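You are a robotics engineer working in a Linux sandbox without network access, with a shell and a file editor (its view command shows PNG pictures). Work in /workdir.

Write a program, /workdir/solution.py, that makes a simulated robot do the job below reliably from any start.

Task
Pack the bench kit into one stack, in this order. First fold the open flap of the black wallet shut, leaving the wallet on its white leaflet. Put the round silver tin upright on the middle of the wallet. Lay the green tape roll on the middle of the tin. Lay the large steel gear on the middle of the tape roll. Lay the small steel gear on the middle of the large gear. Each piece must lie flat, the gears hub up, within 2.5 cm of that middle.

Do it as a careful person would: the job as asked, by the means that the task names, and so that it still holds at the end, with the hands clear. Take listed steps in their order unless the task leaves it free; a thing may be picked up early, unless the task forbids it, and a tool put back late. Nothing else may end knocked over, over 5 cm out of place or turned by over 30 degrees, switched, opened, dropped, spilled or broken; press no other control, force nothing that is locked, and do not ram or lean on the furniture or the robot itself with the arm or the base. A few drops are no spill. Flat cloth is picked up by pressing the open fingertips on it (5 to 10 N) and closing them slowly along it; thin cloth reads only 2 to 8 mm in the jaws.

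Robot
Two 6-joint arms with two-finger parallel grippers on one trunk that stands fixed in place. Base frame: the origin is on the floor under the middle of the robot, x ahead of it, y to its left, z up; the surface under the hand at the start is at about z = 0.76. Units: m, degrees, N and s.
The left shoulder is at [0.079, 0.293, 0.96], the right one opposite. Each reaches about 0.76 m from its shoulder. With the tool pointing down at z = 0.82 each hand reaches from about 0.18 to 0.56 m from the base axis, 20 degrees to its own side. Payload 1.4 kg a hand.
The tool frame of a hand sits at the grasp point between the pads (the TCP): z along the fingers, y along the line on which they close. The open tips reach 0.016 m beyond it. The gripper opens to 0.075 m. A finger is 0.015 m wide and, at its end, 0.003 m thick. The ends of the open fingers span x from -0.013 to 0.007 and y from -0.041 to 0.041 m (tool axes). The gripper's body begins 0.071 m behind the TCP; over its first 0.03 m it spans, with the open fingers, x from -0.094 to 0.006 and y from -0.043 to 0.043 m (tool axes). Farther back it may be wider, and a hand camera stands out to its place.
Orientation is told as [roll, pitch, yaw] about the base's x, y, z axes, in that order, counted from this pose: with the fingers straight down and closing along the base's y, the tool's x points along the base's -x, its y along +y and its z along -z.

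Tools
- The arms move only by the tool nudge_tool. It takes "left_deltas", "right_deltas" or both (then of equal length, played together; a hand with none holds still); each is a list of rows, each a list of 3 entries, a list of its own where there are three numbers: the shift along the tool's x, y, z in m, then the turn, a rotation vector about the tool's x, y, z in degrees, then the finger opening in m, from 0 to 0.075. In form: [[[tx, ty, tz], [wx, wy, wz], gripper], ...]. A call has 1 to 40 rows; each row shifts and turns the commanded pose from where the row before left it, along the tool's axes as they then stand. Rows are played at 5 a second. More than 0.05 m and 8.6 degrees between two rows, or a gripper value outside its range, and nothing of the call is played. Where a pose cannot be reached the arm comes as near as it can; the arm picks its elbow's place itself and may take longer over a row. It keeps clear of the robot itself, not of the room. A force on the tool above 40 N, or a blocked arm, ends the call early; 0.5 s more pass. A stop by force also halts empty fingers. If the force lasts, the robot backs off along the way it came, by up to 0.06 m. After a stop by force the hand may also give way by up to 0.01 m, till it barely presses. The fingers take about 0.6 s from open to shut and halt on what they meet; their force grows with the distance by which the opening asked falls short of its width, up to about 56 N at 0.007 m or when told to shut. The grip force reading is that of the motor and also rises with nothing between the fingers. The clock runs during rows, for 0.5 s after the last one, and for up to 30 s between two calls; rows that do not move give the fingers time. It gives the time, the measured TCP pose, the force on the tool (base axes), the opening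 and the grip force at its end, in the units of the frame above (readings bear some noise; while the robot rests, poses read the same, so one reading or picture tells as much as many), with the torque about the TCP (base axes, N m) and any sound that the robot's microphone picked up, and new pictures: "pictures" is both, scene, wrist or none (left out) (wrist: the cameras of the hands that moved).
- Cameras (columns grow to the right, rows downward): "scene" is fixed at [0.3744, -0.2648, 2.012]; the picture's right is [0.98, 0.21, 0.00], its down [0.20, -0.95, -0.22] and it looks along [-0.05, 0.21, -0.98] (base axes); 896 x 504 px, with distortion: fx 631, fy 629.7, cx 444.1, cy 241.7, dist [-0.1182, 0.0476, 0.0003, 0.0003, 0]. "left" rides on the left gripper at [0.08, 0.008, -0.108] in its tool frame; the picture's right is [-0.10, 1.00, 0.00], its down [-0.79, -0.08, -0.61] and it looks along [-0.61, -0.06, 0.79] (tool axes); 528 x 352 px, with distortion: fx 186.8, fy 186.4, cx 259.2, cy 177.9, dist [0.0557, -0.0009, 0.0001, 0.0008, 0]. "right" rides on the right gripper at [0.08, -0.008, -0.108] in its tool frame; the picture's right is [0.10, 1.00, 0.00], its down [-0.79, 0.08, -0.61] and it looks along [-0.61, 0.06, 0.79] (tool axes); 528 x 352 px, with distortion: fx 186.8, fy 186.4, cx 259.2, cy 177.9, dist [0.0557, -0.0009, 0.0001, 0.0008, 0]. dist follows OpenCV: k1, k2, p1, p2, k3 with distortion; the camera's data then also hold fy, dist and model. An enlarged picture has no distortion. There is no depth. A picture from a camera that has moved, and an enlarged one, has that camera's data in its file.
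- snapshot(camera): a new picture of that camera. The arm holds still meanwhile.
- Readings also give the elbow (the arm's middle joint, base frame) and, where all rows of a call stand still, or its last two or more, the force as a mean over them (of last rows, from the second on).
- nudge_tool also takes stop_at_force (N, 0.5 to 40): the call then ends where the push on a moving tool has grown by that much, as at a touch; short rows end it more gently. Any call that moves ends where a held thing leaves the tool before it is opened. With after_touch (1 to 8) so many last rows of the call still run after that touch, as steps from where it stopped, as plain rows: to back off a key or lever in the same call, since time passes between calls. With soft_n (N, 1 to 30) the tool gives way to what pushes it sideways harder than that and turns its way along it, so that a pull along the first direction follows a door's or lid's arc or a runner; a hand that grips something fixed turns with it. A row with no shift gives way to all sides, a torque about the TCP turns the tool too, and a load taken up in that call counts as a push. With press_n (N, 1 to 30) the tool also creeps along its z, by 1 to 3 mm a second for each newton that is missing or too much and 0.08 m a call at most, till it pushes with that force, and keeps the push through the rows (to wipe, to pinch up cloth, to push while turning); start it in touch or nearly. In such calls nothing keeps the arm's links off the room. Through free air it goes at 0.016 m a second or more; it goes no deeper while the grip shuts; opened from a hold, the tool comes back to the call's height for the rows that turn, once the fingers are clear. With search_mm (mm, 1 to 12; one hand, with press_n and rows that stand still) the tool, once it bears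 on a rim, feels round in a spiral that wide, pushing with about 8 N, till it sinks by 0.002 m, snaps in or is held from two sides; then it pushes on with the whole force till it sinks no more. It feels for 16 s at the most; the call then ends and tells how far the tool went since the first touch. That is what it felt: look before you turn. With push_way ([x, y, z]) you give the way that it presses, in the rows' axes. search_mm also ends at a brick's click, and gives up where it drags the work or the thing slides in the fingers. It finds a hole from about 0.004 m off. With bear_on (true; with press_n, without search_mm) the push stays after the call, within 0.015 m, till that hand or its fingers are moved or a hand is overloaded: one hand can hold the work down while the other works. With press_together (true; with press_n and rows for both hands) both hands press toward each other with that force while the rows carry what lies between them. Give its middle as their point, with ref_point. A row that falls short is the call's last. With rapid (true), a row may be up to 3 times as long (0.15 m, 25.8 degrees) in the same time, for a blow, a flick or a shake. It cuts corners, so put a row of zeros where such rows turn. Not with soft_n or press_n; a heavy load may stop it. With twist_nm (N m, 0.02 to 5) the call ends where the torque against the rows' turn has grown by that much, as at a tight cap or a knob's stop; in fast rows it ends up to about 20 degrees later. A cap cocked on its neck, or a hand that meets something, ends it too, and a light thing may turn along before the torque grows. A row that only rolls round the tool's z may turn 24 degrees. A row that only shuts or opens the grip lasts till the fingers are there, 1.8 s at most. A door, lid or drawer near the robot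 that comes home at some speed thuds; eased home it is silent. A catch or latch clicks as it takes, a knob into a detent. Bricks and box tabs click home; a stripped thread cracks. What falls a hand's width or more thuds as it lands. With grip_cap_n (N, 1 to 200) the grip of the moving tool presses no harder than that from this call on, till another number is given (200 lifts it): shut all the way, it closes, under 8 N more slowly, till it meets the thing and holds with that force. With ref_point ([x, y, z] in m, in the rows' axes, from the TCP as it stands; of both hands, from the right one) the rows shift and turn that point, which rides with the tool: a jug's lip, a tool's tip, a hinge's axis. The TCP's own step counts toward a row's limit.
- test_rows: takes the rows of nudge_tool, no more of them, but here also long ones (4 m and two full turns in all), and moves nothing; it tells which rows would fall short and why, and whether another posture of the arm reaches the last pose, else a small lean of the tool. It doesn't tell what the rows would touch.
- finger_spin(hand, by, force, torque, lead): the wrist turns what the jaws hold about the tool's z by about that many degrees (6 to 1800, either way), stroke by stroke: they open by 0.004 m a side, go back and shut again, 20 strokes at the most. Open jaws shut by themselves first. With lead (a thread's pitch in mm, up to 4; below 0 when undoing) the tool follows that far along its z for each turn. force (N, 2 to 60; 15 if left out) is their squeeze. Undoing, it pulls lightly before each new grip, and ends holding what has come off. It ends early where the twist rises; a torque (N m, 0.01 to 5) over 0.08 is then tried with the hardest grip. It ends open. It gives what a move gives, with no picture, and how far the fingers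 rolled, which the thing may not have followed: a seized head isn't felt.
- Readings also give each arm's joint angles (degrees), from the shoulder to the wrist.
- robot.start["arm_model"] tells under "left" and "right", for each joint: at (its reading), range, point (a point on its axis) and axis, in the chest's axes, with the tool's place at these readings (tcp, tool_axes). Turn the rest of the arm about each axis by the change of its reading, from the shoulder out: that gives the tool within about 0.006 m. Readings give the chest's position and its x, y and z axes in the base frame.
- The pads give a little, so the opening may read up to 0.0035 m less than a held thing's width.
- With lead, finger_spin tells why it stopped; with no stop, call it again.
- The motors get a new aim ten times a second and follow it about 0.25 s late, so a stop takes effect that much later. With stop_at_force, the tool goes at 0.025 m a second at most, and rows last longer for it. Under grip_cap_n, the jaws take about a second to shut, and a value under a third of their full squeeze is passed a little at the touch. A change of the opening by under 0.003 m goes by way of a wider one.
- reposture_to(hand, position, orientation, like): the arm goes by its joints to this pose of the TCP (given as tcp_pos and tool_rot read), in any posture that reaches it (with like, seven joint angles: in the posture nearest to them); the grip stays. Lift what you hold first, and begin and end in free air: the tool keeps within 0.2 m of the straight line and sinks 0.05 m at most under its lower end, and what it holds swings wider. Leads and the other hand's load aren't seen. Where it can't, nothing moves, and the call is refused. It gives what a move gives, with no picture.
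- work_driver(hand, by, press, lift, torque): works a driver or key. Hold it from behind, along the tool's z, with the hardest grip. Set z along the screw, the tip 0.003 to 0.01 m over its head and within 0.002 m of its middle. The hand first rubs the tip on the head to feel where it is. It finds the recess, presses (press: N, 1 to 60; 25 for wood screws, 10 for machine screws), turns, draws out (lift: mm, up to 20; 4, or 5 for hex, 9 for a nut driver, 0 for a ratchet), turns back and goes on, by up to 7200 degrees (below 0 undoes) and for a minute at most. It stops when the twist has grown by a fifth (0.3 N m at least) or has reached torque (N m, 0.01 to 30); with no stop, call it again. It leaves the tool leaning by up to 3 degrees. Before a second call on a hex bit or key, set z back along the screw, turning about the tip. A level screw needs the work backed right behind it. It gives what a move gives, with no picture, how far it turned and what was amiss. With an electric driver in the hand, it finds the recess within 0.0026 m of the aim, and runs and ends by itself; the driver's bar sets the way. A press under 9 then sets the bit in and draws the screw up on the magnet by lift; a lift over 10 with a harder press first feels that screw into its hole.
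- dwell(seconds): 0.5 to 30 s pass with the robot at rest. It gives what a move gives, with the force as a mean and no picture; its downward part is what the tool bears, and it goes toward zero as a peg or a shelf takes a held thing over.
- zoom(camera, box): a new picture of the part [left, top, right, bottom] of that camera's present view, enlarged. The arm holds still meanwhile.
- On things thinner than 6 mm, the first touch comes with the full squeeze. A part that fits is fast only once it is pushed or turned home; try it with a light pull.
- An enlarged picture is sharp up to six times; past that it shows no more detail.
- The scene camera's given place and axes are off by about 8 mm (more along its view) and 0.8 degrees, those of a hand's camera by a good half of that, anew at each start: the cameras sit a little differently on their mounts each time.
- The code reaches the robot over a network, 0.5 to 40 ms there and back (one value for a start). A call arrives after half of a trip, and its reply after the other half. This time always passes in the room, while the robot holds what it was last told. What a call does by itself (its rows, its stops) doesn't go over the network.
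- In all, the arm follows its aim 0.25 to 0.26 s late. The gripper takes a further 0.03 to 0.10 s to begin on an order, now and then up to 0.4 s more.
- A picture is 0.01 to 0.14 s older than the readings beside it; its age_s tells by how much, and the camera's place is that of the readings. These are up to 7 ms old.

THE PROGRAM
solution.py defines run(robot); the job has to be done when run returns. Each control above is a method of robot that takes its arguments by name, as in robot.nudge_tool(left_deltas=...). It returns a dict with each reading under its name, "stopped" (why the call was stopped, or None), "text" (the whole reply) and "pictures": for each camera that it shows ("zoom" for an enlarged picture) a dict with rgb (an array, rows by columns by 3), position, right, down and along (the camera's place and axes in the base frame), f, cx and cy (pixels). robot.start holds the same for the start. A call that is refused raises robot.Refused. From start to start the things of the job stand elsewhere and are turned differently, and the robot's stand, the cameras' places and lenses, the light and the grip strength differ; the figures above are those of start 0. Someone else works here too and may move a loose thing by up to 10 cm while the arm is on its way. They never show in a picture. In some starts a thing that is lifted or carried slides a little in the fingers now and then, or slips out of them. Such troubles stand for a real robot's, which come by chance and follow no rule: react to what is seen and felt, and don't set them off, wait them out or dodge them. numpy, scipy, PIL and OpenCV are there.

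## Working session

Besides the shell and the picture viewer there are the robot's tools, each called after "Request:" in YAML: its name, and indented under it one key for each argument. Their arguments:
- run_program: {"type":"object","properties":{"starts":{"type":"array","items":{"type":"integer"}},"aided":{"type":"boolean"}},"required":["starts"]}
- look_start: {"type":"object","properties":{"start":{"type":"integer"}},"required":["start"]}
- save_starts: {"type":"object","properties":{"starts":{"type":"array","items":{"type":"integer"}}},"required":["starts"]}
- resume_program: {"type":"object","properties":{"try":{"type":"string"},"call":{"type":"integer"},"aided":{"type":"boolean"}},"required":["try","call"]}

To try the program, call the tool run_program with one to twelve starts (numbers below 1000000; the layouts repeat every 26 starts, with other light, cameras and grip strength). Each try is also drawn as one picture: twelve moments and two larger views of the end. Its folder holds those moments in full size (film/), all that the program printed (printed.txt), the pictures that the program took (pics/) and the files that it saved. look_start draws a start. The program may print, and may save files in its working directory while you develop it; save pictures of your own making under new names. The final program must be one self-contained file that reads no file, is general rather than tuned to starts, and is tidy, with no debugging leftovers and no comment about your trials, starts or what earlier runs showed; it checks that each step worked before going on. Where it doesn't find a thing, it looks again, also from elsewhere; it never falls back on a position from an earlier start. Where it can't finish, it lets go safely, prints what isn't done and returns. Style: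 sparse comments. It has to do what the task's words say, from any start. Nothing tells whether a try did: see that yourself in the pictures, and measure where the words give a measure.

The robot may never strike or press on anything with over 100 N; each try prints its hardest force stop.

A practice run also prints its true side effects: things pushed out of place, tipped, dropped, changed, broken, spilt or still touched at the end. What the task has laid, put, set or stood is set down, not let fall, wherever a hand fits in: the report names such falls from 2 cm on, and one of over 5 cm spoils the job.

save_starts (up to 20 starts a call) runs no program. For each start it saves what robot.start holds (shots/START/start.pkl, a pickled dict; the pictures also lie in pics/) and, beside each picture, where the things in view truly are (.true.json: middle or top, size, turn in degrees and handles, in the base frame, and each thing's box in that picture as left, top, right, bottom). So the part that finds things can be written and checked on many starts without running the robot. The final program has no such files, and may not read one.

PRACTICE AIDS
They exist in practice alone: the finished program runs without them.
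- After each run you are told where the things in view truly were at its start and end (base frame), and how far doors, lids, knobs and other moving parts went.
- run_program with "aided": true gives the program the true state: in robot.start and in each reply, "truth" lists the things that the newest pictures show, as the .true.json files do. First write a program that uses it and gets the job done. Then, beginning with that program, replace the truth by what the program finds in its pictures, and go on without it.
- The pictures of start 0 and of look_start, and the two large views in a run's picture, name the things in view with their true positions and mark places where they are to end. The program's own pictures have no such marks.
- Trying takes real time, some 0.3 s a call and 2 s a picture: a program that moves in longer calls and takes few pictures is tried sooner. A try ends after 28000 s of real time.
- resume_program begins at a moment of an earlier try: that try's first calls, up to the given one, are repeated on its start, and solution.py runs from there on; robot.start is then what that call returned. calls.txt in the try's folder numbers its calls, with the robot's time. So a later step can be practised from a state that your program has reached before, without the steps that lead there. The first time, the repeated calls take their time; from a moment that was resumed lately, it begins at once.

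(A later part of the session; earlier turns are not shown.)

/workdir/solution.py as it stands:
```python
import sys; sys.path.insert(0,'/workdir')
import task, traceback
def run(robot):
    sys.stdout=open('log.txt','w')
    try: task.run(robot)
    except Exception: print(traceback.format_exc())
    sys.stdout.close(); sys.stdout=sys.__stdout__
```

Request:
run_program:
  starts: [197,202,194,199,204,205]

```text
start 197: the program ran to its end; ended at 506 s after 338 calls; force stops 0; side effects: none; picture: runs/057_start197/film.png
truly, at the start (base frame, m): wallet flap middle [0.628, 0.097, 0.791], turned to 150.6 degrees (shut 0.0, open 175.0); grease tin middle [0.48, 0.2, 0.773], turned -90.0 degrees; wallet middle [0.602, -0.004, 0.767], turned 76.0 degrees; insulating tape middle [0.39, -0.2, 0.769], turned -79.0 degrees; grease tin lid middle [0.48, 0.2, 0.784], turned -90.0 degrees; large spur gear middle [0.514, -0.227, 0.768], turned 116.0 degrees; small spur gear middle [0.429, 0.008, 0.768], turned -84.0 degrees; motor lead middle [0.617, 0.256, 0.766]; pinion middle [0.643, 0.221, 0.79], turned to -0.0 degrees (shut 0.0, open 360.0); five-way motor plug middle [0.612, 0.284, 0.764], turned -13.0 degrees; parts leaflet middle [0.587, -0.003, 0.762], its own corners [[0.636, -0.1, 0.76], [0.641, -0.09, 0.76], [0.493, -0.042, 0.764], [0.488, -0.051, 0.76]], 52% lying open; brass-pinion round stepper motor middle [0.642, 0.222, 0.771], turned -146.0 degrees; hollow-ended pulley middle [0.638, 0.299, 0.79], turned to 0.0 degrees (shut 0.0, open 360.0); ferrite-lead round stepper motor middle [0.64, 0.299, 0.77], turned -91.0 degrees; tester power key middle [0.614, -0.2, 0.814], slid to -0.0 (shut 0.0, open 0.002); tester run key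 middle [0.614, -0.231, 0.814], slid to -0.0 (shut 0.0, open 0.002)
truly, at the end (base frame, m): wallet flap middle [0.603, -0.011, 0.775], turned to -0.0 degrees (shut 0.0, open 175.0); grease tin middle [0.598, -0.014, 0.792], turned -112.0 degrees; wallet middle [0.603, -0.011, 0.765], turned 77.0 degrees; insulating tape middle [0.605, -0.016, 0.817], turned -48.0 degrees; grease tin lid middle [0.598, -0.014, 0.803], turned -112.0 degrees; large spur gear middle [0.6, -0.016, 0.834], turned 129.0 degrees; small spur gear middle [0.603, -0.017, 0.85], turned -98.0 degrees; measuring jug middle [0.44, -0.48, 0.858], turned -90.0 degrees
truly, parts that move: wallet flap turns from 0 (shut) to 175 (open) degrees: 150.6 at the start, -0 to 151.5 on the way, -0 at the end; pinion turns from 0 (shut) to 360 (open) degrees: -0 at the start, -0 to -0 on the way, -0 at the end; hollow-ended pulley turns from 0 (shut) to 360 (open) degrees: 0 at the start, 0 to 0 on the way, 0 at the end; tester power key slides from 0 (shut) to 2 (open) mm: -0 at the start, -0 to -0 on the way, -0 at the end; tester run key slides from 0 (shut) to 2 (open) mm: -0 at the start, -0 to -0 on the way, -0 at the end; pinion turns from 0 (shut) to 360 (open) degrees: -0 at the start, -0 to -0 on the way, -0 at the end; end-stop lever turns from 0 (shut) to 8 (open) degrees: -0 at the start, -0 to -0 on the way, -0 at the end; pinion turns from 0 (shut) to 360 (open) degrees: -0 at the start, -0 to -0 on the way, -0 at the end

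start 202: the program ran to its end; ended at 510 s after 333 calls; force stops 0; side effects: none; picture: runs/057_start202/film.png
truly, at the start (base frame, m): wallet flap middle [0.705, -0.002, 0.792], turned to 149.7 degrees (shut 0.0, open 175.0); grease tin middle [0.48, 0.2, 0.773], turned -90.0 degrees; wallet middle [0.61, 0.039, 0.767], turned -23.0 degrees; insulating tape middle [0.384, -0.125, 0.769], turned -99.0 degrees; grease tin lid middle [0.48, 0.2, 0.784], turned -90.0 degrees; large spur gear middle [0.534, -0.227, 0.768], turned -117.0 degrees; small spur gear middle [0.458, -0.028, 0.768], turned 103.0 degrees; tester power key middle [0.614, -0.2, 0.814], slid to -0.0 (shut 0.0, open 0.002); tester run key middle [0.614, -0.231, 0.814], slid to -0.0 (shut 0.0, open 0.002); parts leaflet middle [0.613, 0.054, 0.762], its own corners [[0.509, 0.021, 0.76], [0.519, 0.015, 0.761], [0.59, 0.153, 0.763], [0.581, 0.159, 0.76]], 52% lying open; tester ohm key middle [0.614, -0.262, 0.814], slid to -0.0 (shut 0.0, open 0.002); tester speed dial middle [0.645, -0.21, 0.821], turned to 0.0 degrees (shut 0.0, open 120.0); measuring jug middle [0.44, -0.48, 0.858], turned -90.0 degrees; pinion middle [0.643, 0.221, 0.79], turned to -0.0 degrees (shut 0.0, open 360.0); motor lead middle [0.617, 0.256, 0.766]; tester direction knob middle [0.645, -0.258, 0.821], turned to 0.0 degrees (shut 0.0, open 60.0)
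truly, at the end (base frame, m): wallet flap middle [0.603, 0.04, 0.775], turned to -0.0 degrees (shut 0.0, open 175.0); grease tin middle [0.595, 0.043, 0.792], turned -102.0 degrees; wallet middle [0.604, 0.04, 0.765], turned -30.0 degrees; insulating tape middle [0.594, 0.047, 0.817], turned -68.0 degrees; grease tin lid middle [0.595, 0.043, 0.803], turned -102.0 degrees; large spur gear middle [0.592, 0.046, 0.834], turned -91.0 degrees; small spur gear middle [0.591, 0.048, 0.85], turned 119.0 degrees; measuring jug middle [0.44, -0.48, 0.858], turned -90.0 degrees
truly, parts that move: wallet flap turns from 0 (shut) to 175 (open) degrees: 149.7 at the start, -0 to 149.8 on the way, -0 at the end; tester power key slides from 0 (shut) to 2 (open) mm: -0 at the start, -0 to -0 on the way, -0 at the end; tester run key slides from 0 (shut) to 2 (open) mm: -0 at the start, -0 to -0 on the way, -0 at the end; tester ohm key slides from 0 (shut) to 2 (open) mm: -0 at the start, -0 to -0 on the way, -0 at the end; tester speed dial turns from 0 (shut) to 120 (open) degrees: 0 at the start, 0 to 0 on the way, 0 at the end; pinion turns from 0 (shut) to 360 (open) degrees: -0 at the start, -0 to -0 on the way, -0 at the end; tester direction knob turns from 0 (shut) to 60 (open) degrees: 0 at the start, 0 to 0 on the way, 0 at the end; pinion turns from 0 (shut) to 360 (open) degrees: -0 at the start, -0 to -0 on the way, -0 at the end

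start 194: the program ran to its end; ended at 533 s after 351 calls; force stops 0; side effects: none; picture: runs/057_start194/film.png
truly, at the start (base frame, m): wallet flap middle [0.551, -0.061, 0.792], turned to 149.2 degrees (shut 0.0, open 175.0); grease tin middle [0.43, 0.2, 0.773], turned -90.0 degrees; wallet middle [0.476, 0.01, 0.767], turned -43.0 degrees; insulating tape middle [0.309, -0.055, 0.769], turned -5.0 degrees; grease tin lid middle [0.43, 0.2, 0.784], turned -90.0 degrees; large spur gear middle [0.49, -0.277, 0.768], turned -141.0 degrees; small spur gear middle [0.34, 0.207, 0.768], turned -162.0 degrees; parts leaflet middle [0.484, 0.023, 0.762], its own corners [[0.375, 0.028, 0.76], [0.382, 0.018, 0.761], [0.496, 0.124, 0.763], [0.49, 0.133, 0.76]], 52% lying open; pinion middle [0.593, 0.221, 0.79], turned to -0.0 degrees (shut 0.0, open 360.0); motor lead middle [0.567, 0.256, 0.766]; five-way motor plug middle [0.562, 0.284, 0.764], turned -13.0 degrees; brass-pinion round stepper motor middle [0.592, 0.223, 0.771], turned -146.0 degrees; tester power key middle [0.564, -0.2, 0.814], slid to -0.0 (shut 0.0, open 0.002); hollow-ended pulley middle [0.588, 0.299, 0.79], turned to 0.0 degrees (shut 0.0, open 360.0); tester run key middle [0.564, -0.231, 0.814], slid to -0.0 (shut 0.0, open 0.002); ferrite-lead round stepper motor middle [0.59, 0.299, 0.77], turned -91.0 degrees
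truly, at the end (base frame, m): wallet flap middle [0.473, 0.008, 0.775], turned to -0.0 degrees (shut 0.0, open 175.0); grease tin middle [0.467, 0.014, 0.792], turned -109.0 degrees; insulating tape middle [0.467, 0.015, 0.817], turned -8.0 degrees; grease tin lid middle [0.467, 0.014, 0.803], turned -109.0 degrees; large spur gear middle [0.466, 0.017, 0.834], turned -84.0 degrees; small spur gear middle [0.464, 0.019, 0.85], turned 167.0 degrees; measuring jug middle [0.39, -0.48, 0.858], turned -90.0 degrees; ultrasonic bath timer knob middle [0.545, -0.474, 0.792], turned to 0.0 degrees (shut 0.0, open 270.0)
truly, parts that move: wallet flap turns from 0 (shut) to 175 (open) degrees: 149.2 at the start, -0 to 149.2 on the way, -0 at the end; pinion turns from 0 (shut) to 360 (open) degrees: -0 at the start, -0 to -0 on the way, -0 at the end; tester power key slides from 0 (shut) to 2 (open) mm: -0 at the start, -0 to -0 on the way, -0 at the end; hollow-ended pulley turns from 0 (shut) to 360 (open) degrees: 0 at the start, 0 to 0 on the way, 0 at the end; tester run key slides from 0 (shut) to 2 (open) mm: -0 at the start, -0 to -0 on the way, -0 at the end; ultrasonic bath timer knob turns from 0 (shut) to 270 (open) degrees: 0 at the start, 0 to 0 on the way, 0 at the end; tester speed dial turns from 0 (shut) to 120 (open) degrees: 0 at the start, 0 to 0 on the way, 0 at the end; tester ohm key slides from 0 (shut) to 2 (open) mm: -0 at the start, -0 to -0 on the way, -0 at the end

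start 199: the program ran to its end; ended at 473 s after 312 calls; force stops 0; side effects: none; picture: runs/057_start199/film.png
truly, at the start (base frame, m): wallet flap middle [0.704, 0.08, 0.792], turned to 149.2 degrees (shut 0.0, open 175.0); grease tin middle [0.48, 0.2, 0.773], turned -90.0 degrees; wallet middle [0.601, 0.08, 0.767], turned 0.0 degrees; insulating tape middle [0.424, -0.013, 0.769], turned -135.0 degrees; grease tin lid middle [0.48, 0.2, 0.784], turned -90.0 degrees; large spur gear middle [0.465, -0.206, 0.768], turned -170.0 degrees; small spur gear middle [0.49, 0.076, 0.768], turned 28.0 degrees; parts leaflet middle [0.598, 0.095, 0.762], its own corners [[0.515, 0.024, 0.76], [0.527, 0.022, 0.761], [0.538, 0.177, 0.763], [0.528, 0.18, 0.76]], 52% lying open; motor lead middle [0.617, 0.256, 0.766]; five-way motor plug middle [0.612, 0.284, 0.764], turned -13.0 degrees; pinion middle [0.643, 0.221, 0.79], turned to -0.0 degrees (shut 0.0, open 360.0); brass-pinion round stepper motor middle [0.642, 0.222, 0.771], turned -146.0 degrees; hollow-ended pulley middle [0.638, 0.299, 0.79], turned to 0.0 degrees (shut 0.0, open 360.0); ferrite-lead round stepper motor middle [0.64, 0.299, 0.77], turned -91.0 degrees; tester power key middle [0.614, -0.2, 0.814], slid to -0.0 (shut 0.0, open 0.002); tester run key middle [0.614, -0.231, 0.814], slid to -0.0 (shut 0.0, open 0.002)
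truly, at the end (base frame, m): wallet flap middle [0.615, 0.078, 0.775], turned to -0.0 degrees (shut 0.0, open 175.0); grease tin middle [0.611, 0.078, 0.792], turned -101.0 degrees; wallet middle [0.615, 0.078, 0.765], turned 3.0 degrees; insulating tape middle [0.611, 0.077, 0.817], turned -121.0 degrees; grease tin lid middle [0.611, 0.078, 0.803], turned -101.0 degrees; large spur gear middle [0.609, 0.076, 0.834], turned -139.0 degrees; small spur gear middle [0.607, 0.077, 0.85], turned 35.0 degrees; measuring jug middle [0.44, -0.48, 0.858], turned -90.0 degrees
truly, parts that move: wallet flap turns from 0 (shut) to 175 (open) degrees: 149.2 at the start, -0 to 149.3 on the way, -0 at the end; pinion turns from 0 (shut) to 360 (open) degrees: -0 at the start, -0 to -0 on the way, -0 at the end; hollow-ended pulley turns from 0 (shut) to 360 (open) degrees: 0 at the start, 0 to 0 on the way, 0 at the end; tester power key slides from 0 (shut) to 2 (open) mm: -0 at the start, -0 to -0 on the way, -0 at the end; tester run key slides from 0 (shut) to 2 (open) mm: -0 at the start, -0 to -0 on the way, -0 at the end; end-stop lever turns from 0 (shut) to 8 (open) degrees: -0 at the start, -0 to -0 on the way, -0 at the end; pinion turns from 0 (shut) to 360 (open) degrees: -0 at the start, -0 to -0 on the way, -0 at the end; pinion turns from 0 (shut) to 360 (open) degrees: -0 at the start, -0 to -0 on the way, 0 at the end

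start 204: the program ran to its end; ended at 424 s after 270 calls; force stops 0; side effects: none; picture: runs/057_start204/film.png
truly, at the start (base frame, m): wallet flap middle [0.495, -0.142, 0.792], turned to 149.2 degrees (shut 0.0, open 175.0); grease tin middle [0.43, 0.15, 0.773], turned -90.0 degrees; wallet middle [0.474, -0.041, 0.767], turned -78.0 degrees; insulating tape middle [0.425, -0.276, 0.769], turned -137.0 degrees; grease tin lid middle [0.43, 0.15, 0.784], turned -90.0 degrees; large spur gear middle [0.387, -0.176, 0.768], turned 106.0 degrees; small spur gear middle [0.354, -0.041, 0.768], turned 121.0 degrees; tester ohm key middle [0.564, -0.312, 0.814], slid to -0.0 (shut 0.0, open 0.002); tester run key middle [0.564, -0.281, 0.814], slid to -0.0 (shut 0.0, open 0.002); measuring jug middle [0.39, -0.53, 0.858], turned -90.0 degrees; tester power key middle [0.564, -0.25, 0.814], slid to -0.0 (shut 0.0, open 0.002); tester direction knob middle [0.595, -0.308, 0.821], turned to 0.0 degrees (shut 0.0, open 60.0); tester speed dial middle [0.595, -0.26, 0.821], turned to 0.0 degrees (shut 0.0, open 120.0); parts leaflet middle [0.488, -0.035, 0.762], its own corners [[0.401, 0.031, 0.76], [0.402, 0.019, 0.761], [0.555, 0.041, 0.763], [0.556, 0.051, 0.76]], 52% lying open; stepper tester middle [0.6, -0.23, 0.786], turned -90.0 degrees; pinion middle [0.593, 0.171, 0.79], turned to -0.0 degrees (shut 0.0, open 360.0)
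truly, at the end (base frame, m): wallet flap middle [0.475, -0.043, 0.775], turned to -0.0 degrees (shut 0.0, open 175.0); wallet middle [0.475, -0.043, 0.765], turned -76.0 degrees; insulating tape middle [0.471, -0.036, 0.817], turned -107.0 degrees; grease tin lid middle [0.47, -0.038, 0.803], turned -105.0 degrees; large spur gear middle [0.47, -0.036, 0.834], turned 119.0 degrees; small spur gear middle [0.468, -0.037, 0.85], turned 114.0 degrees; measuring jug middle [0.39, -0.53, 0.858], turned -90.0 degrees; ultrasonic bath power button middle [0.552, -0.585, 0.786], slid to -0.0 (shut 0.0, open 0.002); ultrasonic bath timer knob middle [0.545, -0.524, 0.792], turned to 0.0 degrees (shut 0.0, open 270.0)
truly, parts that move: wallet flap turns from 0 (shut) to 175 (open) degrees: 149.2 at the start, -0 to 149.2 on the way, -0 at the end; tester ohm key slides from 0 (shut) to 2 (open) mm: -0 at the start, -0 to -0 on the way, -0 at the end; tester run key slides from 0 (shut) to 2 (open) mm: -0 at the start, -0 to -0 on the way, -0 at the end; tester power key slides from 0 (shut) to 2 (open) mm: -0 at the start, -0 to -0 on the way, -0 at the end; tester direction knob turns from 0 (shut) to 60 (open) degrees: 0 at the start, 0 to 0 on the way, 0 at the end; tester speed dial turns from 0 (shut) to 120 (open) degrees: 0 at the start, 0 to 0 on the way, 0 at the end; pinion turns from 0 (shut) to 360 (open) degrees: -0 at the start, -0 to -0 on the way, -0 at the end; ultrasonic bath timer knob turns from 0 (shut) to 270 (open) degrees: 0 at the start, 0 to 0 on the way, 0 at the end

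start 205: the program ran to its end; ended at 496 s after 329 calls; force stops 0; side effects: none; picture: runs/057_start205/film.png
truly, at the start (base frame, m): wallet flap middle [0.615, 0.008, 0.792], turned to 149.7 degrees (shut 0.0, open 175.0); grease tin middle [0.48, 0.15, 0.773], turned -90.0 degrees; wallet middle [0.513, -0.012, 0.767], turned 11.0 degrees; insulating tape middle [0.402, -0.205, 0.769], turned 44.0 degrees; grease tin lid middle [0.48, 0.15, 0.784], turned -90.0 degrees; large spur gear middle [0.495, -0.247, 0.768], turned 105.0 degrees; small spur gear middle [0.354, 0.166, 0.768], turned 154.0 degrees; parts leaflet middle [0.507, 0.002, 0.762], its own corners [[0.44, -0.084, 0.76], [0.452, -0.084, 0.761], [0.432, 0.07, 0.763], [0.421, 0.071, 0.76]], 52% lying open; tester power key middle [0.614, -0.25, 0.814], slid to -0.0 (shut 0.0, open 0.002); tester run key middle [0.614, -0.281, 0.814], slid to -0.0 (shut 0.0, open 0.002); tester ohm key middle [0.614, -0.312, 0.814], slid to -0.0 (shut 0.0, open 0.002); tester speed dial middle [0.645, -0.26, 0.821], turned to 0.0 degrees (shut 0.0, open 120.0); tester direction knob middle [0.645, -0.308, 0.821], turned to 0.0 degrees (shut 0.0, open 60.0); stepper tester middle [0.65, -0.23, 0.786], turned -90.0 degrees; measuring jug middle [0.44, -0.53, 0.858], turned -90.0 degrees; motor lead middle [0.617, 0.206, 0.766]
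truly, at the end (base frame, m): wallet flap middle [0.516, -0.025, 0.775], turned to -0.0 degrees (shut 0.0, open 175.0); grease tin middle [0.507, -0.028, 0.792], turned -103.0 degrees; wallet middle [0.516, -0.025, 0.765], turned 28.0 degrees; insulating tape middle [0.508, -0.031, 0.817], turned 63.0 degrees; grease tin lid middle [0.507, -0.028, 0.803], turned -103.0 degrees; large spur gear middle [0.504, -0.031, 0.834], turned 134.0 degrees; small spur gear middle [0.501, -0.03, 0.85], turned 145.0 degrees; measuring jug middle [0.44, -0.53, 0.858], turned -90.0 degrees
truly, parts that move: wallet flap turns from 0 (shut) to 175 (open) degrees: 149.7 at the start, -0 to 149.7 on the way, -0 at the end; tester power key slides from 0 (shut) to 2 (open) mm: -0 at the start, -0 to -0 on the way, -0 at the end; tester run key slides from 0 (shut) to 2 (open) mm: -0 at the start, -0 to -0 on the way, -0 at the end; tester ohm key slides from 0 (shut) to 2 (open) mm: -0 at the start, -0 to -0 on the way, -0 at the end; tester speed dial turns from 0 (shut) to 120 (open) degrees: 0 at the start, 0 to 0 on the way, 0 at the end; tester direction knob turns from 0 (shut) to 60 (open) degrees: 0 at the start, 0 to 0 on the way, 0 at the end; pinion turns from 0 (shut) to 360 (open) degrees: -0 at the start, -0 to -0 on the way, -0 at the end; end-stop lever turns from 0 (shut) to 8 (open) degrees: -0 at the start, -0 to -0 on the way, -0 at the end
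```

```bash
cd /workdir && cp old/solution_run056.py solution.py; for s in 194 197 199 202 204 205; do echo == $s; grep -n "FAILED\|STOP\|TEXT\|RELAY\|PLAN\|dragged" runs/057_start$s/log.txt | cut -c1-160; done
```

```text
== 194
81:         TEXT heard: thud
92:dragged [2.4 0.1 0. ] 8.0
95:PLAN silver tin left 0.0 24 24
131:PLAN green tape roll right 0.0 24 24
166:PLAN large gear right 0.0 36 36
180:         TEXT stopped in row 4 (right hand): the held thing left the tool; the commanded pose is now the measured one
181:STOP 367.5 0.01
183:FAILED the right arm did not get through (stopped in row 4 (right hand): the held thing left the tool; the commanded pose is now the measured one)
190:PLAN large gear right -15.0 39 39
226:PLAN small gear left 0.0 24 24
241:         TEXT stopped in row 4 (left hand): the held thing left the tool; the commanded pose is now the measured one
242:STOP 456.1 0.0019
244:FAILED the left arm did not get through (stopped in row 4 (left hand): the held thing left the tool; the commanded pose is now the measured one)
251:PLAN small gear left 15.0 21 21
== 197
86:dragged [-2.   7.1  0. ] -0.299
89:PLAN silver tin left 0.0 45 45
180:PLAN green tape roll left 0.0 45 45
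216:PLAN large gear right 0.0 48 48
252:PLAN small gear right 0.0 42 42
== 199
75:         TEXT heard: thud
86:dragged [-13.5   3.7   0. ] -3.1
89:PLAN silver tin left 0.0 39 39
124:PLAN green tape roll left 0.0 39 39
134:FAILED the green tape roll has moved
140:PLAN green tape roll left 15.0 39 39
177:PLAN large gear left 0.0 48 48
212:PLAN small gear left 0.0 42 42
== 202
120:         TEXT heard: thud
130:dragged [ 6.4 -5.   0. ] 7.6
136:PLAN silver tin left 0.0 39 39
172:PLAN green tape roll left 0.0 39 39
208:PLAN large gear right 0.0 48 48
243:PLAN small gear left 0.0 39 39
== 204
72:         TEXT heard: thud
83:dragged [-0.6  1.5  0. ] -2.1
86:PLAN silver tin left 0.0 27 27
126:PLAN green tape roll right 0.0 24 24
160:PLAN large gear right 0.0 24 24
196:PLAN small gear right 0.0 24 24
== 205
98:         TEXT heard: thud
110:dragged [ 6.3 18.5  0. ] -13.4
113:PLAN silver tin left 0.0 30 30
149:PLAN green tape roll right 0.0 27 27
183:PLAN large gear right 0.0 39 39
217:PLAN small gear left 0.0 30 30
```

```bash
cd /workdir && sed -n 130,240p runs/056_start197/calls.txt | awk '{printf "%s:%s:%s ", $1,$2,substr($4,1,5)}'; echo; ls runs/056_start197/pics | grep png | tr '\n' ' '; cat mont.py
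```

```text
130:215.8:zoom 131:215.9:zoom 132:216.4:test_ 133:217.2:repos 134:223.1:nudge 135:224.2:nudge 136:225.2:nudge 137:226.2:nudge 138:227.1:nudge 139:228.6:nudge 140:228.6:zoom 141:231.0:nudge 142:232.0:dwell 143:232.0:zoom 144:233.3:nudge 145:234.2:nudge 146:235.3:nudge 147:236.5:nudge 148:237.4:nudge 149:238.5:nudge 150:239.8:nudge 151:240.8:dwell 152:249.4:nudge 153:250.4:dwell 154:250.4:zoom 155:255.1:nudge 156:256.1:dwell 157:257.1:dwell 158:257.1:zoom 159:262.1:nudge 160:262.1:zoom 161:266.3:nudge 162:266.3:zoom 163:268.4:nudge 164:268.4:zoom 165:273.8:nudge 166:274.8:dwell 167:274.8:zoom 168:279.7:nudge 169:279.8:zoom 170:285.0:nudge 171:286.0:dwell 172:286.0:zoom 173:290.4:nudge 174:290.4:zoom 175:295.6:nudge 176:296.6:dwell 177:296.6:zoom 178:301.8:nudge 179:301.8:zoom 180:307.1:nudge 181:308.1:dwell 182:309.1:dwell 183:309.1:zoom 184:314.1:nudge 185:314.1:zoom 186:319.5:nudge 187:320.5:dwell 188:320.5:zoom 189:325.3:nudge 190:325.3:zoom 191:331.4:nudge 192:332.4:dwell 193:332.4:zoom 194:337.9:nudge 195:338.9:dwell 196:338.9:zoom 197:343.1:nudge 198:344.2:dwell 199:344.2:zoom 200:348.7:nudge 201:348.7:zoom 202:354.0:nudge 203:355.0:dwell 204:355.0:zoom 205:357.6:nudge 206:358.5:nudge 207:359.4:nudge 208:360.3:nudge 209:361.2:nudge 210:362.1:nudge 211:362.1:zoom 212:365.7:nudge 213:365.7:zoom 214:369.5:nudge 215:370.6:dwell 216:371.6:dwell 217:371.6:zoom 218:374.0:nudge 219:375.2:nudge 220:376.2:dwell 221:384.7:nudge 222:386.8:nudge 223:388.6:nudge 224:389.9:nudge 225:390.9:dwell 226:392.2:nudge 227:392.9:nudge 228:393.6:nudge 229:394.4:nudge 230:395.7:nudge 231:399.0:nudge 232:400.7:nudge 233:401.7:dwell 234:403.6:nudge 235:410.6:nudge 236:410.6:snaps 237:410.7:zoom 238:411.0:zoom 239:411.6:test_ 240:412.3:repos 
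000_left.png 000_right.png 000_scene.png 005_left.png 006_zoom.png 007_right.png 008_zoom.png 009_scene.png 010_zoom.png 019_zoom.png 032_zoom.png 067_zoom.png 107_scene.png 108_zoom.png 117_zoom.png 145_scene.png 146_zoom.png 154_zoom.png 156_scene.png 157_zoom.png 158_zoom.png 168_zoom.png 171_zoom.png 183_zoom.png 188_zoom.png 190_zoom.png 192_zoom.png 194_zoom.png 198_zoom.png 200_zoom.png 203_zoom.png 206_zoom.png 209_zoom.png 211_zoom.png 216_zoom.png 218_zoom.png 221_zoom.png 224_zoom.png 227_zoom.png 230_zoom.png 234_zoom.png 236_zoom.png 239_zoom.png 247_zoom.png 249_zoom.png 253_zoom.png 274_scene.png 275_zoom.png 276_zoom.png 285_zoom.png 287_zoom.png 300_zoom.png 304_zoom.png 306_zoom.png 310_zoom.png 317_zoom.png 319_zoom.png 322_zoom.png 326_zoom.png 328_zoom.png 331_zoom.png 334_zoom.png 337_zoom.png 340_zoom.png 343_zoom.png 348_zoom.png 350_zoom.png 353_zoom.png 362_zoom.png 364_zoom.png 367_zoom.png 369_zoom.png 373_zoom.png 394_scene.png 395_zoom.png 396_zoom.png 405_zoom.png 407_zoom.png 419_zoom.png 422_zoom.png 430_zoom.png 432_zoom.png 436_zoom.png 441_zoom.png 443_zoom.png 447_zoom.png 453_zoom.png 455_zoom.png 458_zoom.png 463_zoom.png 465_zoom.png 468_zoom.png 473_zoom.png 480_scene.png 481_zoom.png 482_zoom.png 496_zoom.png 501_zoom.png 511_zoom.png 515_zoom.png 523_zoom.png 529_scene.png 530_zoom.png 531_zoom.png 532_zoom.png 541_zoom.png 544_zoom.png 552_zoom.png 556_zoom.png 563_zoom.png 569_scene.png 570_zoom.png 571_zoom.png 579_zoom.png 581_zoom.png 588_zoom.png 591_zoom.png 597_zoom.png 604_scene.png 605_zoom.png import sys
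from PIL import Image, ImageDraw
def montage(files,out,cols=2,w=None,label=True):
    ims=[Image.open(f).convert('RGB') if isinstance(f,str) else Image.fromarray(f) for f in files]
    if w: ims=[i.resize((w,int(i.height*w/i.width)),Image.LANCZOS) for i in ims]
    W=max(i.width for i in ims);H=max(i.height for i in ims)
    M=Image.new('RGB',(W*cols,H*((len(ims)+cols-1)//cols)))
    for k,i in enumerate(ims):
        if label and isinstance(files[k],str): ImageDraw.Draw(i).text((2,2),files[k].split('/')[-1],fill=(255,255,0))
        M.paste(i,((k%cols)*W,(k//cols)*H))
    M.save(out)
if __name__=='__main__':
    montage(sys.argv[3:],'m.png',int(sys.argv[1]),int(sys.argv[2]) or None)
```

```bash
cd /workdir/runs/056_start197/pics && python3 /workdir/mont.py 5 300 183_zoom.png 188_zoom.png 190_zoom.png 192_zoom.png 194_zoom.png 198_zoom.png 200_zoom.png 203_zoom.png 206_zoom.png 209_zoom.png 211_zoom.png 216_zoom.png 218_zoom.png 221_zoom.png 224_zoom.png 227_zoom.png 236_zoom.png 239_zoom.png 247_zoom.png 253_zoom.png && mv m.png /workdir/m.png; sed -n 89,180p /workdir/runs/057_start197/log.txt | cut -c1-170
```

```text
PLAN silver tin left 0.0 45 45
trim [-0.  0.  0.]
         move [ 0.4 -0.4 -0.9] [-0.1  0.1  0.3]  lag [ 0.12  0.29  0.49 -0.3 ] lead [ 0.2   0.53  0.34 -0.2 ] room 49
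         move [ 0.1  0.6 -2.2] [-0.2 -0.1  1.1]  lag [-0.04  0.16  0.42 -0.31] lead [-0.2   0.56  0.34 -0.2 ] room 49
         move [ 0.5 -0.2  0.8] [-0.3 -0.   0.8]  lag [ 0.14  0.43  0.27 -0.07] lead [ 0.2   0.58  0.21 -0.2 ] room 49
         move [ 0.5  0.2 -0.7] [-0.5 -0.1  1. ]  lag [-0.15  0.28  0.32  0.14] lead [-0.2   0.6   0.34 -0.2 ] room 49
         move [-1.3 -0.4 -1.5] [-0.1  0.1  1.5]  lag [ 0.02  0.25  0.27 -0.07] lead [ 0.07  0.6   0.34 -0.2 ] room 43
see silver tin 0.884 off [  3.8  -2.2 -13.7] lean [1.5 1.8]
         move [-1.2 -0.4  0.7] [0.4 0.2 1.3]  lag [ 0.04  0.55  0.42 -0.61] lead [ 0.2   0.6   0.34 -0.2 ] room 39
see silver tin 0.873 off [ 1.  -0.9  1.8] lean [1.1 1.4]
         nudge [1.3 0.5 1.2] [-0.1  0.   0.9]  lag [-0.11  0.66 -0.5  -0.26] lead [-0.2   0.79 -0.34 -0.95] room 41
         nudge [-0.5 -0.8 -0.3] [0.1 0.3 1. ]  lag [ 0.07  0.65  0.47 -0.56] lead [ 0.2   0.86  0.34 -0.45] room 41
         nudge [-0.8  0.8 -0.5] [0.3 0.  1.1]  lag [-0.19  0.68 -0.21 -0.16] lead [-0.2   0.85 -0.34  0.2 ] room 44
         nudge [-0.5  0.  -0.1] [0.5 0.  1.1]  lag [ 0.14  0.72 -0.36  0.17] lead [ 0.2   0.86 -0.34  0.2 ] room 44
         nudge [ 0.4  0.  -0.5] [0.3 0.  1.3]  lag [-0.22  0.57 -0.19  0.16] lead [-0.2   0.89 -0.34  0.2 ] room 47
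         nudge [-0.1 -0.2  0.3] [0.4 0.1 1.2]  lag [-0.25  0.65 -0.36  0.25] lead [-0.21  0.78 -0.34  0.2 ] room 49
at grip [-0.102 -0.166  0.343] [-5.1  1.4  3.6]
gripped 70.6
         move [-5.2  2.  -4.5] [ 2.2 -0.6  2.8]  lag [-0.09 -1.01 -0.49 -0.88] lead [-0.2  -0.67 -0.34  0.2 ] room 49
         move [ -2.5   1.9 -10.2] [ 3.1 -1.3  4.9]  lag [ 0.19 -0.23  0.05 -1.17] lead [ 0.2   0.99 -0.34  0.2 ] room 47
see silver tin 0.75 off [ 1.7 -3.2  0.7] lean [-0.1  1.3]
wallet left 0.927 off [-1.3 -1.9 -5.1] angle 0.0 skew [-0.9 -2.   2. ]
drift left [ 12.  -15.1  -0. ]
place 0 miss [ 23.5 -13.7 -44.7] tip [1.1 0.7]
         move [-1.9  2.2 -6.3] [ 3.7 -2.   7. ]  lag [ 0.28 -0.17  1.38 -2.37] lead [ 0.2   1.05  0.34 -0.2 ] room 27
   poor 0.722
see silver tin 0.722 off [ 0.1 -3.7 -0.6] lean [-0.3  2.4]
wallet left 0.867 off [-0.2 -1.8  0.5] angle 0.0 skew [-0.9 -2.   2.5]
place 1 miss [ -3.6   2.5 -14.8] tip [ 1.3 -0.4]
         ease 14.8(-0.4 0.8) 8.9(-0.7 0.7) 7.5(-0.1 1.1) 2.7(-0.5 0.0) room 25
see silver tin 0.772 off [-0.1  3.6  0.9] lean [1.3 2. ]
wallet left 0.779 off [-0.545 -0.489  0.301] angle 0.0 skew [-1. -2.  3.]
         move [-1.6  0.7 -3.3] [ 4.3 -2.3  8. ]  lag [ 0.17 -1.67  0.3  -1.48] lead [ 0.2  -0.99  0.34 -0.2 ] room 47
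see silver tin 0.782 off [-0.414  0.012 -0.26 ] lean [-0.124  0.968]
wallet left 0.943 off [-1.8  2.4 -4.1] angle 0.0 skew [ 0.2 -2.5  1.6]
drift left [ 12.6 -11.3  -0. ]
place 2 miss [ 23.3  -7.5 -49.4] tip [-0.   1.6]
         move [-0.3  1.3 -3.2] [ 4.4 -2.7  8. ]  lag [-0.15  0.26  0.24 -1.15] lead [-0.2   1.05  0.34 -0.2 ] room 27
   poor 0.708
see silver tin 0.708 off [ 0.6 -3.7 -0.7] lean [-1.5  2.5]
wallet left 0.904 off [ 1.3  0.2 -0.5] angle 0.0 skew [-0.  -2.6  2.5]
place 3 miss [ -5.    5.3 -18.9] tip [1.6 0. ]
         ease 18.9(-2.2 2.6) 13.3(-1.6 0.2) 12.8(0.2 0.3) 12.9(0.3 0.2) 7.1(0.5 0.0) 3.6(0.1 -0.7) room 24
see silver tin 0.805 off [0.  3.8 1.1] lean [0.8 3.8]
wallet left 0.764 off [-0.14  -0.583  0.307] angle 0.0 skew [-0.1 -2.6  3.3]
         move [-0.9  1.4 -2.2] [ 4.7 -3.2  8. ]  lag [ 0.15 -1.71  0.54 -1.97] lead [ 0.2  -0.98  0.34 -0.2 ] room 47
see silver tin 0.758 off [-0.718 -0.229 -0.577] lean [0.339 0.954]
wallet left 0.926 off [-2.6 -1.6 -4.5] angle 0.0 skew [ 0.1 -2.4  1.3]
drift left [ 12.6 -11.8  -0. ]
place 4 miss [ 22.3 -12.4 -50.8] tip [-0.4  1.4]
         rest [-0.2  0.3 -1.1]
         move [-0.5  0.5 -3.4] [ 4.9 -3.4  8. ]  lag [-0.18  0.42 -0.09 -0.99] lead [-0.2   1.05  0.34 -0.2 ] room 27
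   poor 0.711
see silver tin 0.711 off [ 0.8 -3.7 -0.3] lean [-1.3  2.4]
wallet left 0.911 off [ 1.6 -0.  -0.2] angle 0.0 skew [-0.1 -2.4  2.3]
place 5 miss [ -4.7   5.9 -18.7] tip [1.4 0. ]
         ease 18.7(-2.9 2.7) 14.1(-2.1 1.5) 12.5(-0.8 -0.2) 12.2(-0.5 0.1) 8.2(-0.1 -0.1) 3.0(0.0 -1.0) room 23
see silver tin 0.834 off [-0.3  4.   0.9] lean [0.9 4. ]
wallet left 0.751 off [-0.623 -0.125  0.051] angle 0.0 skew [-0.2 -2.4  3.2]
         move [ 0.2  0.7 -3.1] [ 4.8 -3.6  8. ]  lag [ 0.31 -2.08  1.12 -2.39] lead [ 0.2  -0.98  0.34 -0.2 ] room 47
see silver tin 0.745 off [-0.179 -0.3   -0.502] lean [0.  1.4]
wallet left 0.933 off [-2.2 -1.7 -4.6] angle 0.0 skew [ 0.1 -2.1  1.2]
drift left [ 12.8 -12.6  -0. ]
place 6 miss [ 21.1 -11.8 -50.2] tip [-0.079  0.794]
         move [ 0.   0.5 -4. ] [ 4.8 -3.8  8. ]  lag [-0.12  0.04  0.64 -1.64] lead [-0.2   1.05  0.34 -0.2 ] room 28
   poor 0.724
see silver tin 0.724 off [ 0.5 -3.6 -0.3] lean [-1.2  2.2]
wallet left 0.893 off [ 1.2 -0.2 -0.1] angle 0.0 skew [-0.1 -2.2  2.2]
place 7 miss [ -5.3   5.6 -18.1] tip [ 1.3 -0.1]
         ease 18.1(-2.3 3.1) 13.3(-1.7 1.7) 11.7(-0.9 0.2) 9.7(-0.4 0.2) 6.2(-0.3 -0.3) 6.3(-0.0 -0.1) 5.0(0.2 -0.2) 2.0(0.6 -0.8) room 24
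see silver tin 0.826 off [-1.7  4.1  2.4] lean [-0.2  2.7]
wallet left 0.794 off [ 0.573 -0.697  0.402] angle 0.0 skew [-0.2 -2.2  2.8]
         move [-0.2  0.5 -3.1] [ 4.9 -4.   8. ]  lag [ 0.32 -1.89  0.72 -2.08] lead [ 0.2  -0.99  0.34 -0.2 ] room 47
   poor 0.725
see silver tin 0.725 off [-0.958  0.408  0.858] lean [-1.6 -1.1]
wallet left 0.937 off [-2.  -0.8 -4.5] angle 0.0 skew [ 0.2 -2.2  1.5]
drift left [ 13.  -12.1  -0. ]
place 8 miss [ 23.8 -11.4 -51.9] tip [1.4 3.3]
         move [-2.1  0.3 -7.6] [ 5.6 -4.1  8. ]  lag [-0.19 -0.28  0.78 -2.07] lead [-0.2   1.06  0.34 -0.2 ] room 21
see silver tin 0.748 off [ 0.811 -0.632 -0.807] lean [-0.3  2.1]
wallet left 0.93 off [ 1.3 -0.6  0.2] angle 0.0 skew [ 0.1 -2.2  2.4]
place 9 miss [ -3.    2.4 -13.7] tip [0.272 0.16 ]
         ease 13.7(-0.6 0.5) 12.0(-0.7 1.9) 10.0(-0.9 0.8) 9.4(-0.7 0.7) 5.0(-0.5 -0.1) 3.9(-0.7 0.1) room 17
see silver tin 0.832 off [-0.486  0.683  0.868] lean [-0.4  2.1]
wallet left 0.888 off [0.586 0.606 0.04 ] angle 0.0 skew [-0.  -2.2  3. ]
place 10 miss [ 0.1  1.1 -4.7] tip [0.463 0.026]
         move [ 6.3 -3.4  7.4] [ 5.6 -4.1  8. ] c lag [-0.12 -1.44  1.31 -1.2 ] lead [-0.2  -0.99  0.34 -0.2 ] room 47
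         move [ 7.9 -3.3  7.9] [ 3.5 -2.9  5.9]  lag [-0.02 -1.26  0.8  -0.23] lead [-0.2  -0.95  0.34 -0.2 ] room 57
scene wallet 0.95 [0.605 0.056 0.771] yaw 76.1 angle 0.0
stacked? silver tin 0.818 [-4.4 -0.9  0. ]
found green tape roll [ 0.38  -0.186  0.762] 0.926
PLAN green tape roll left 0.0 45 45
```

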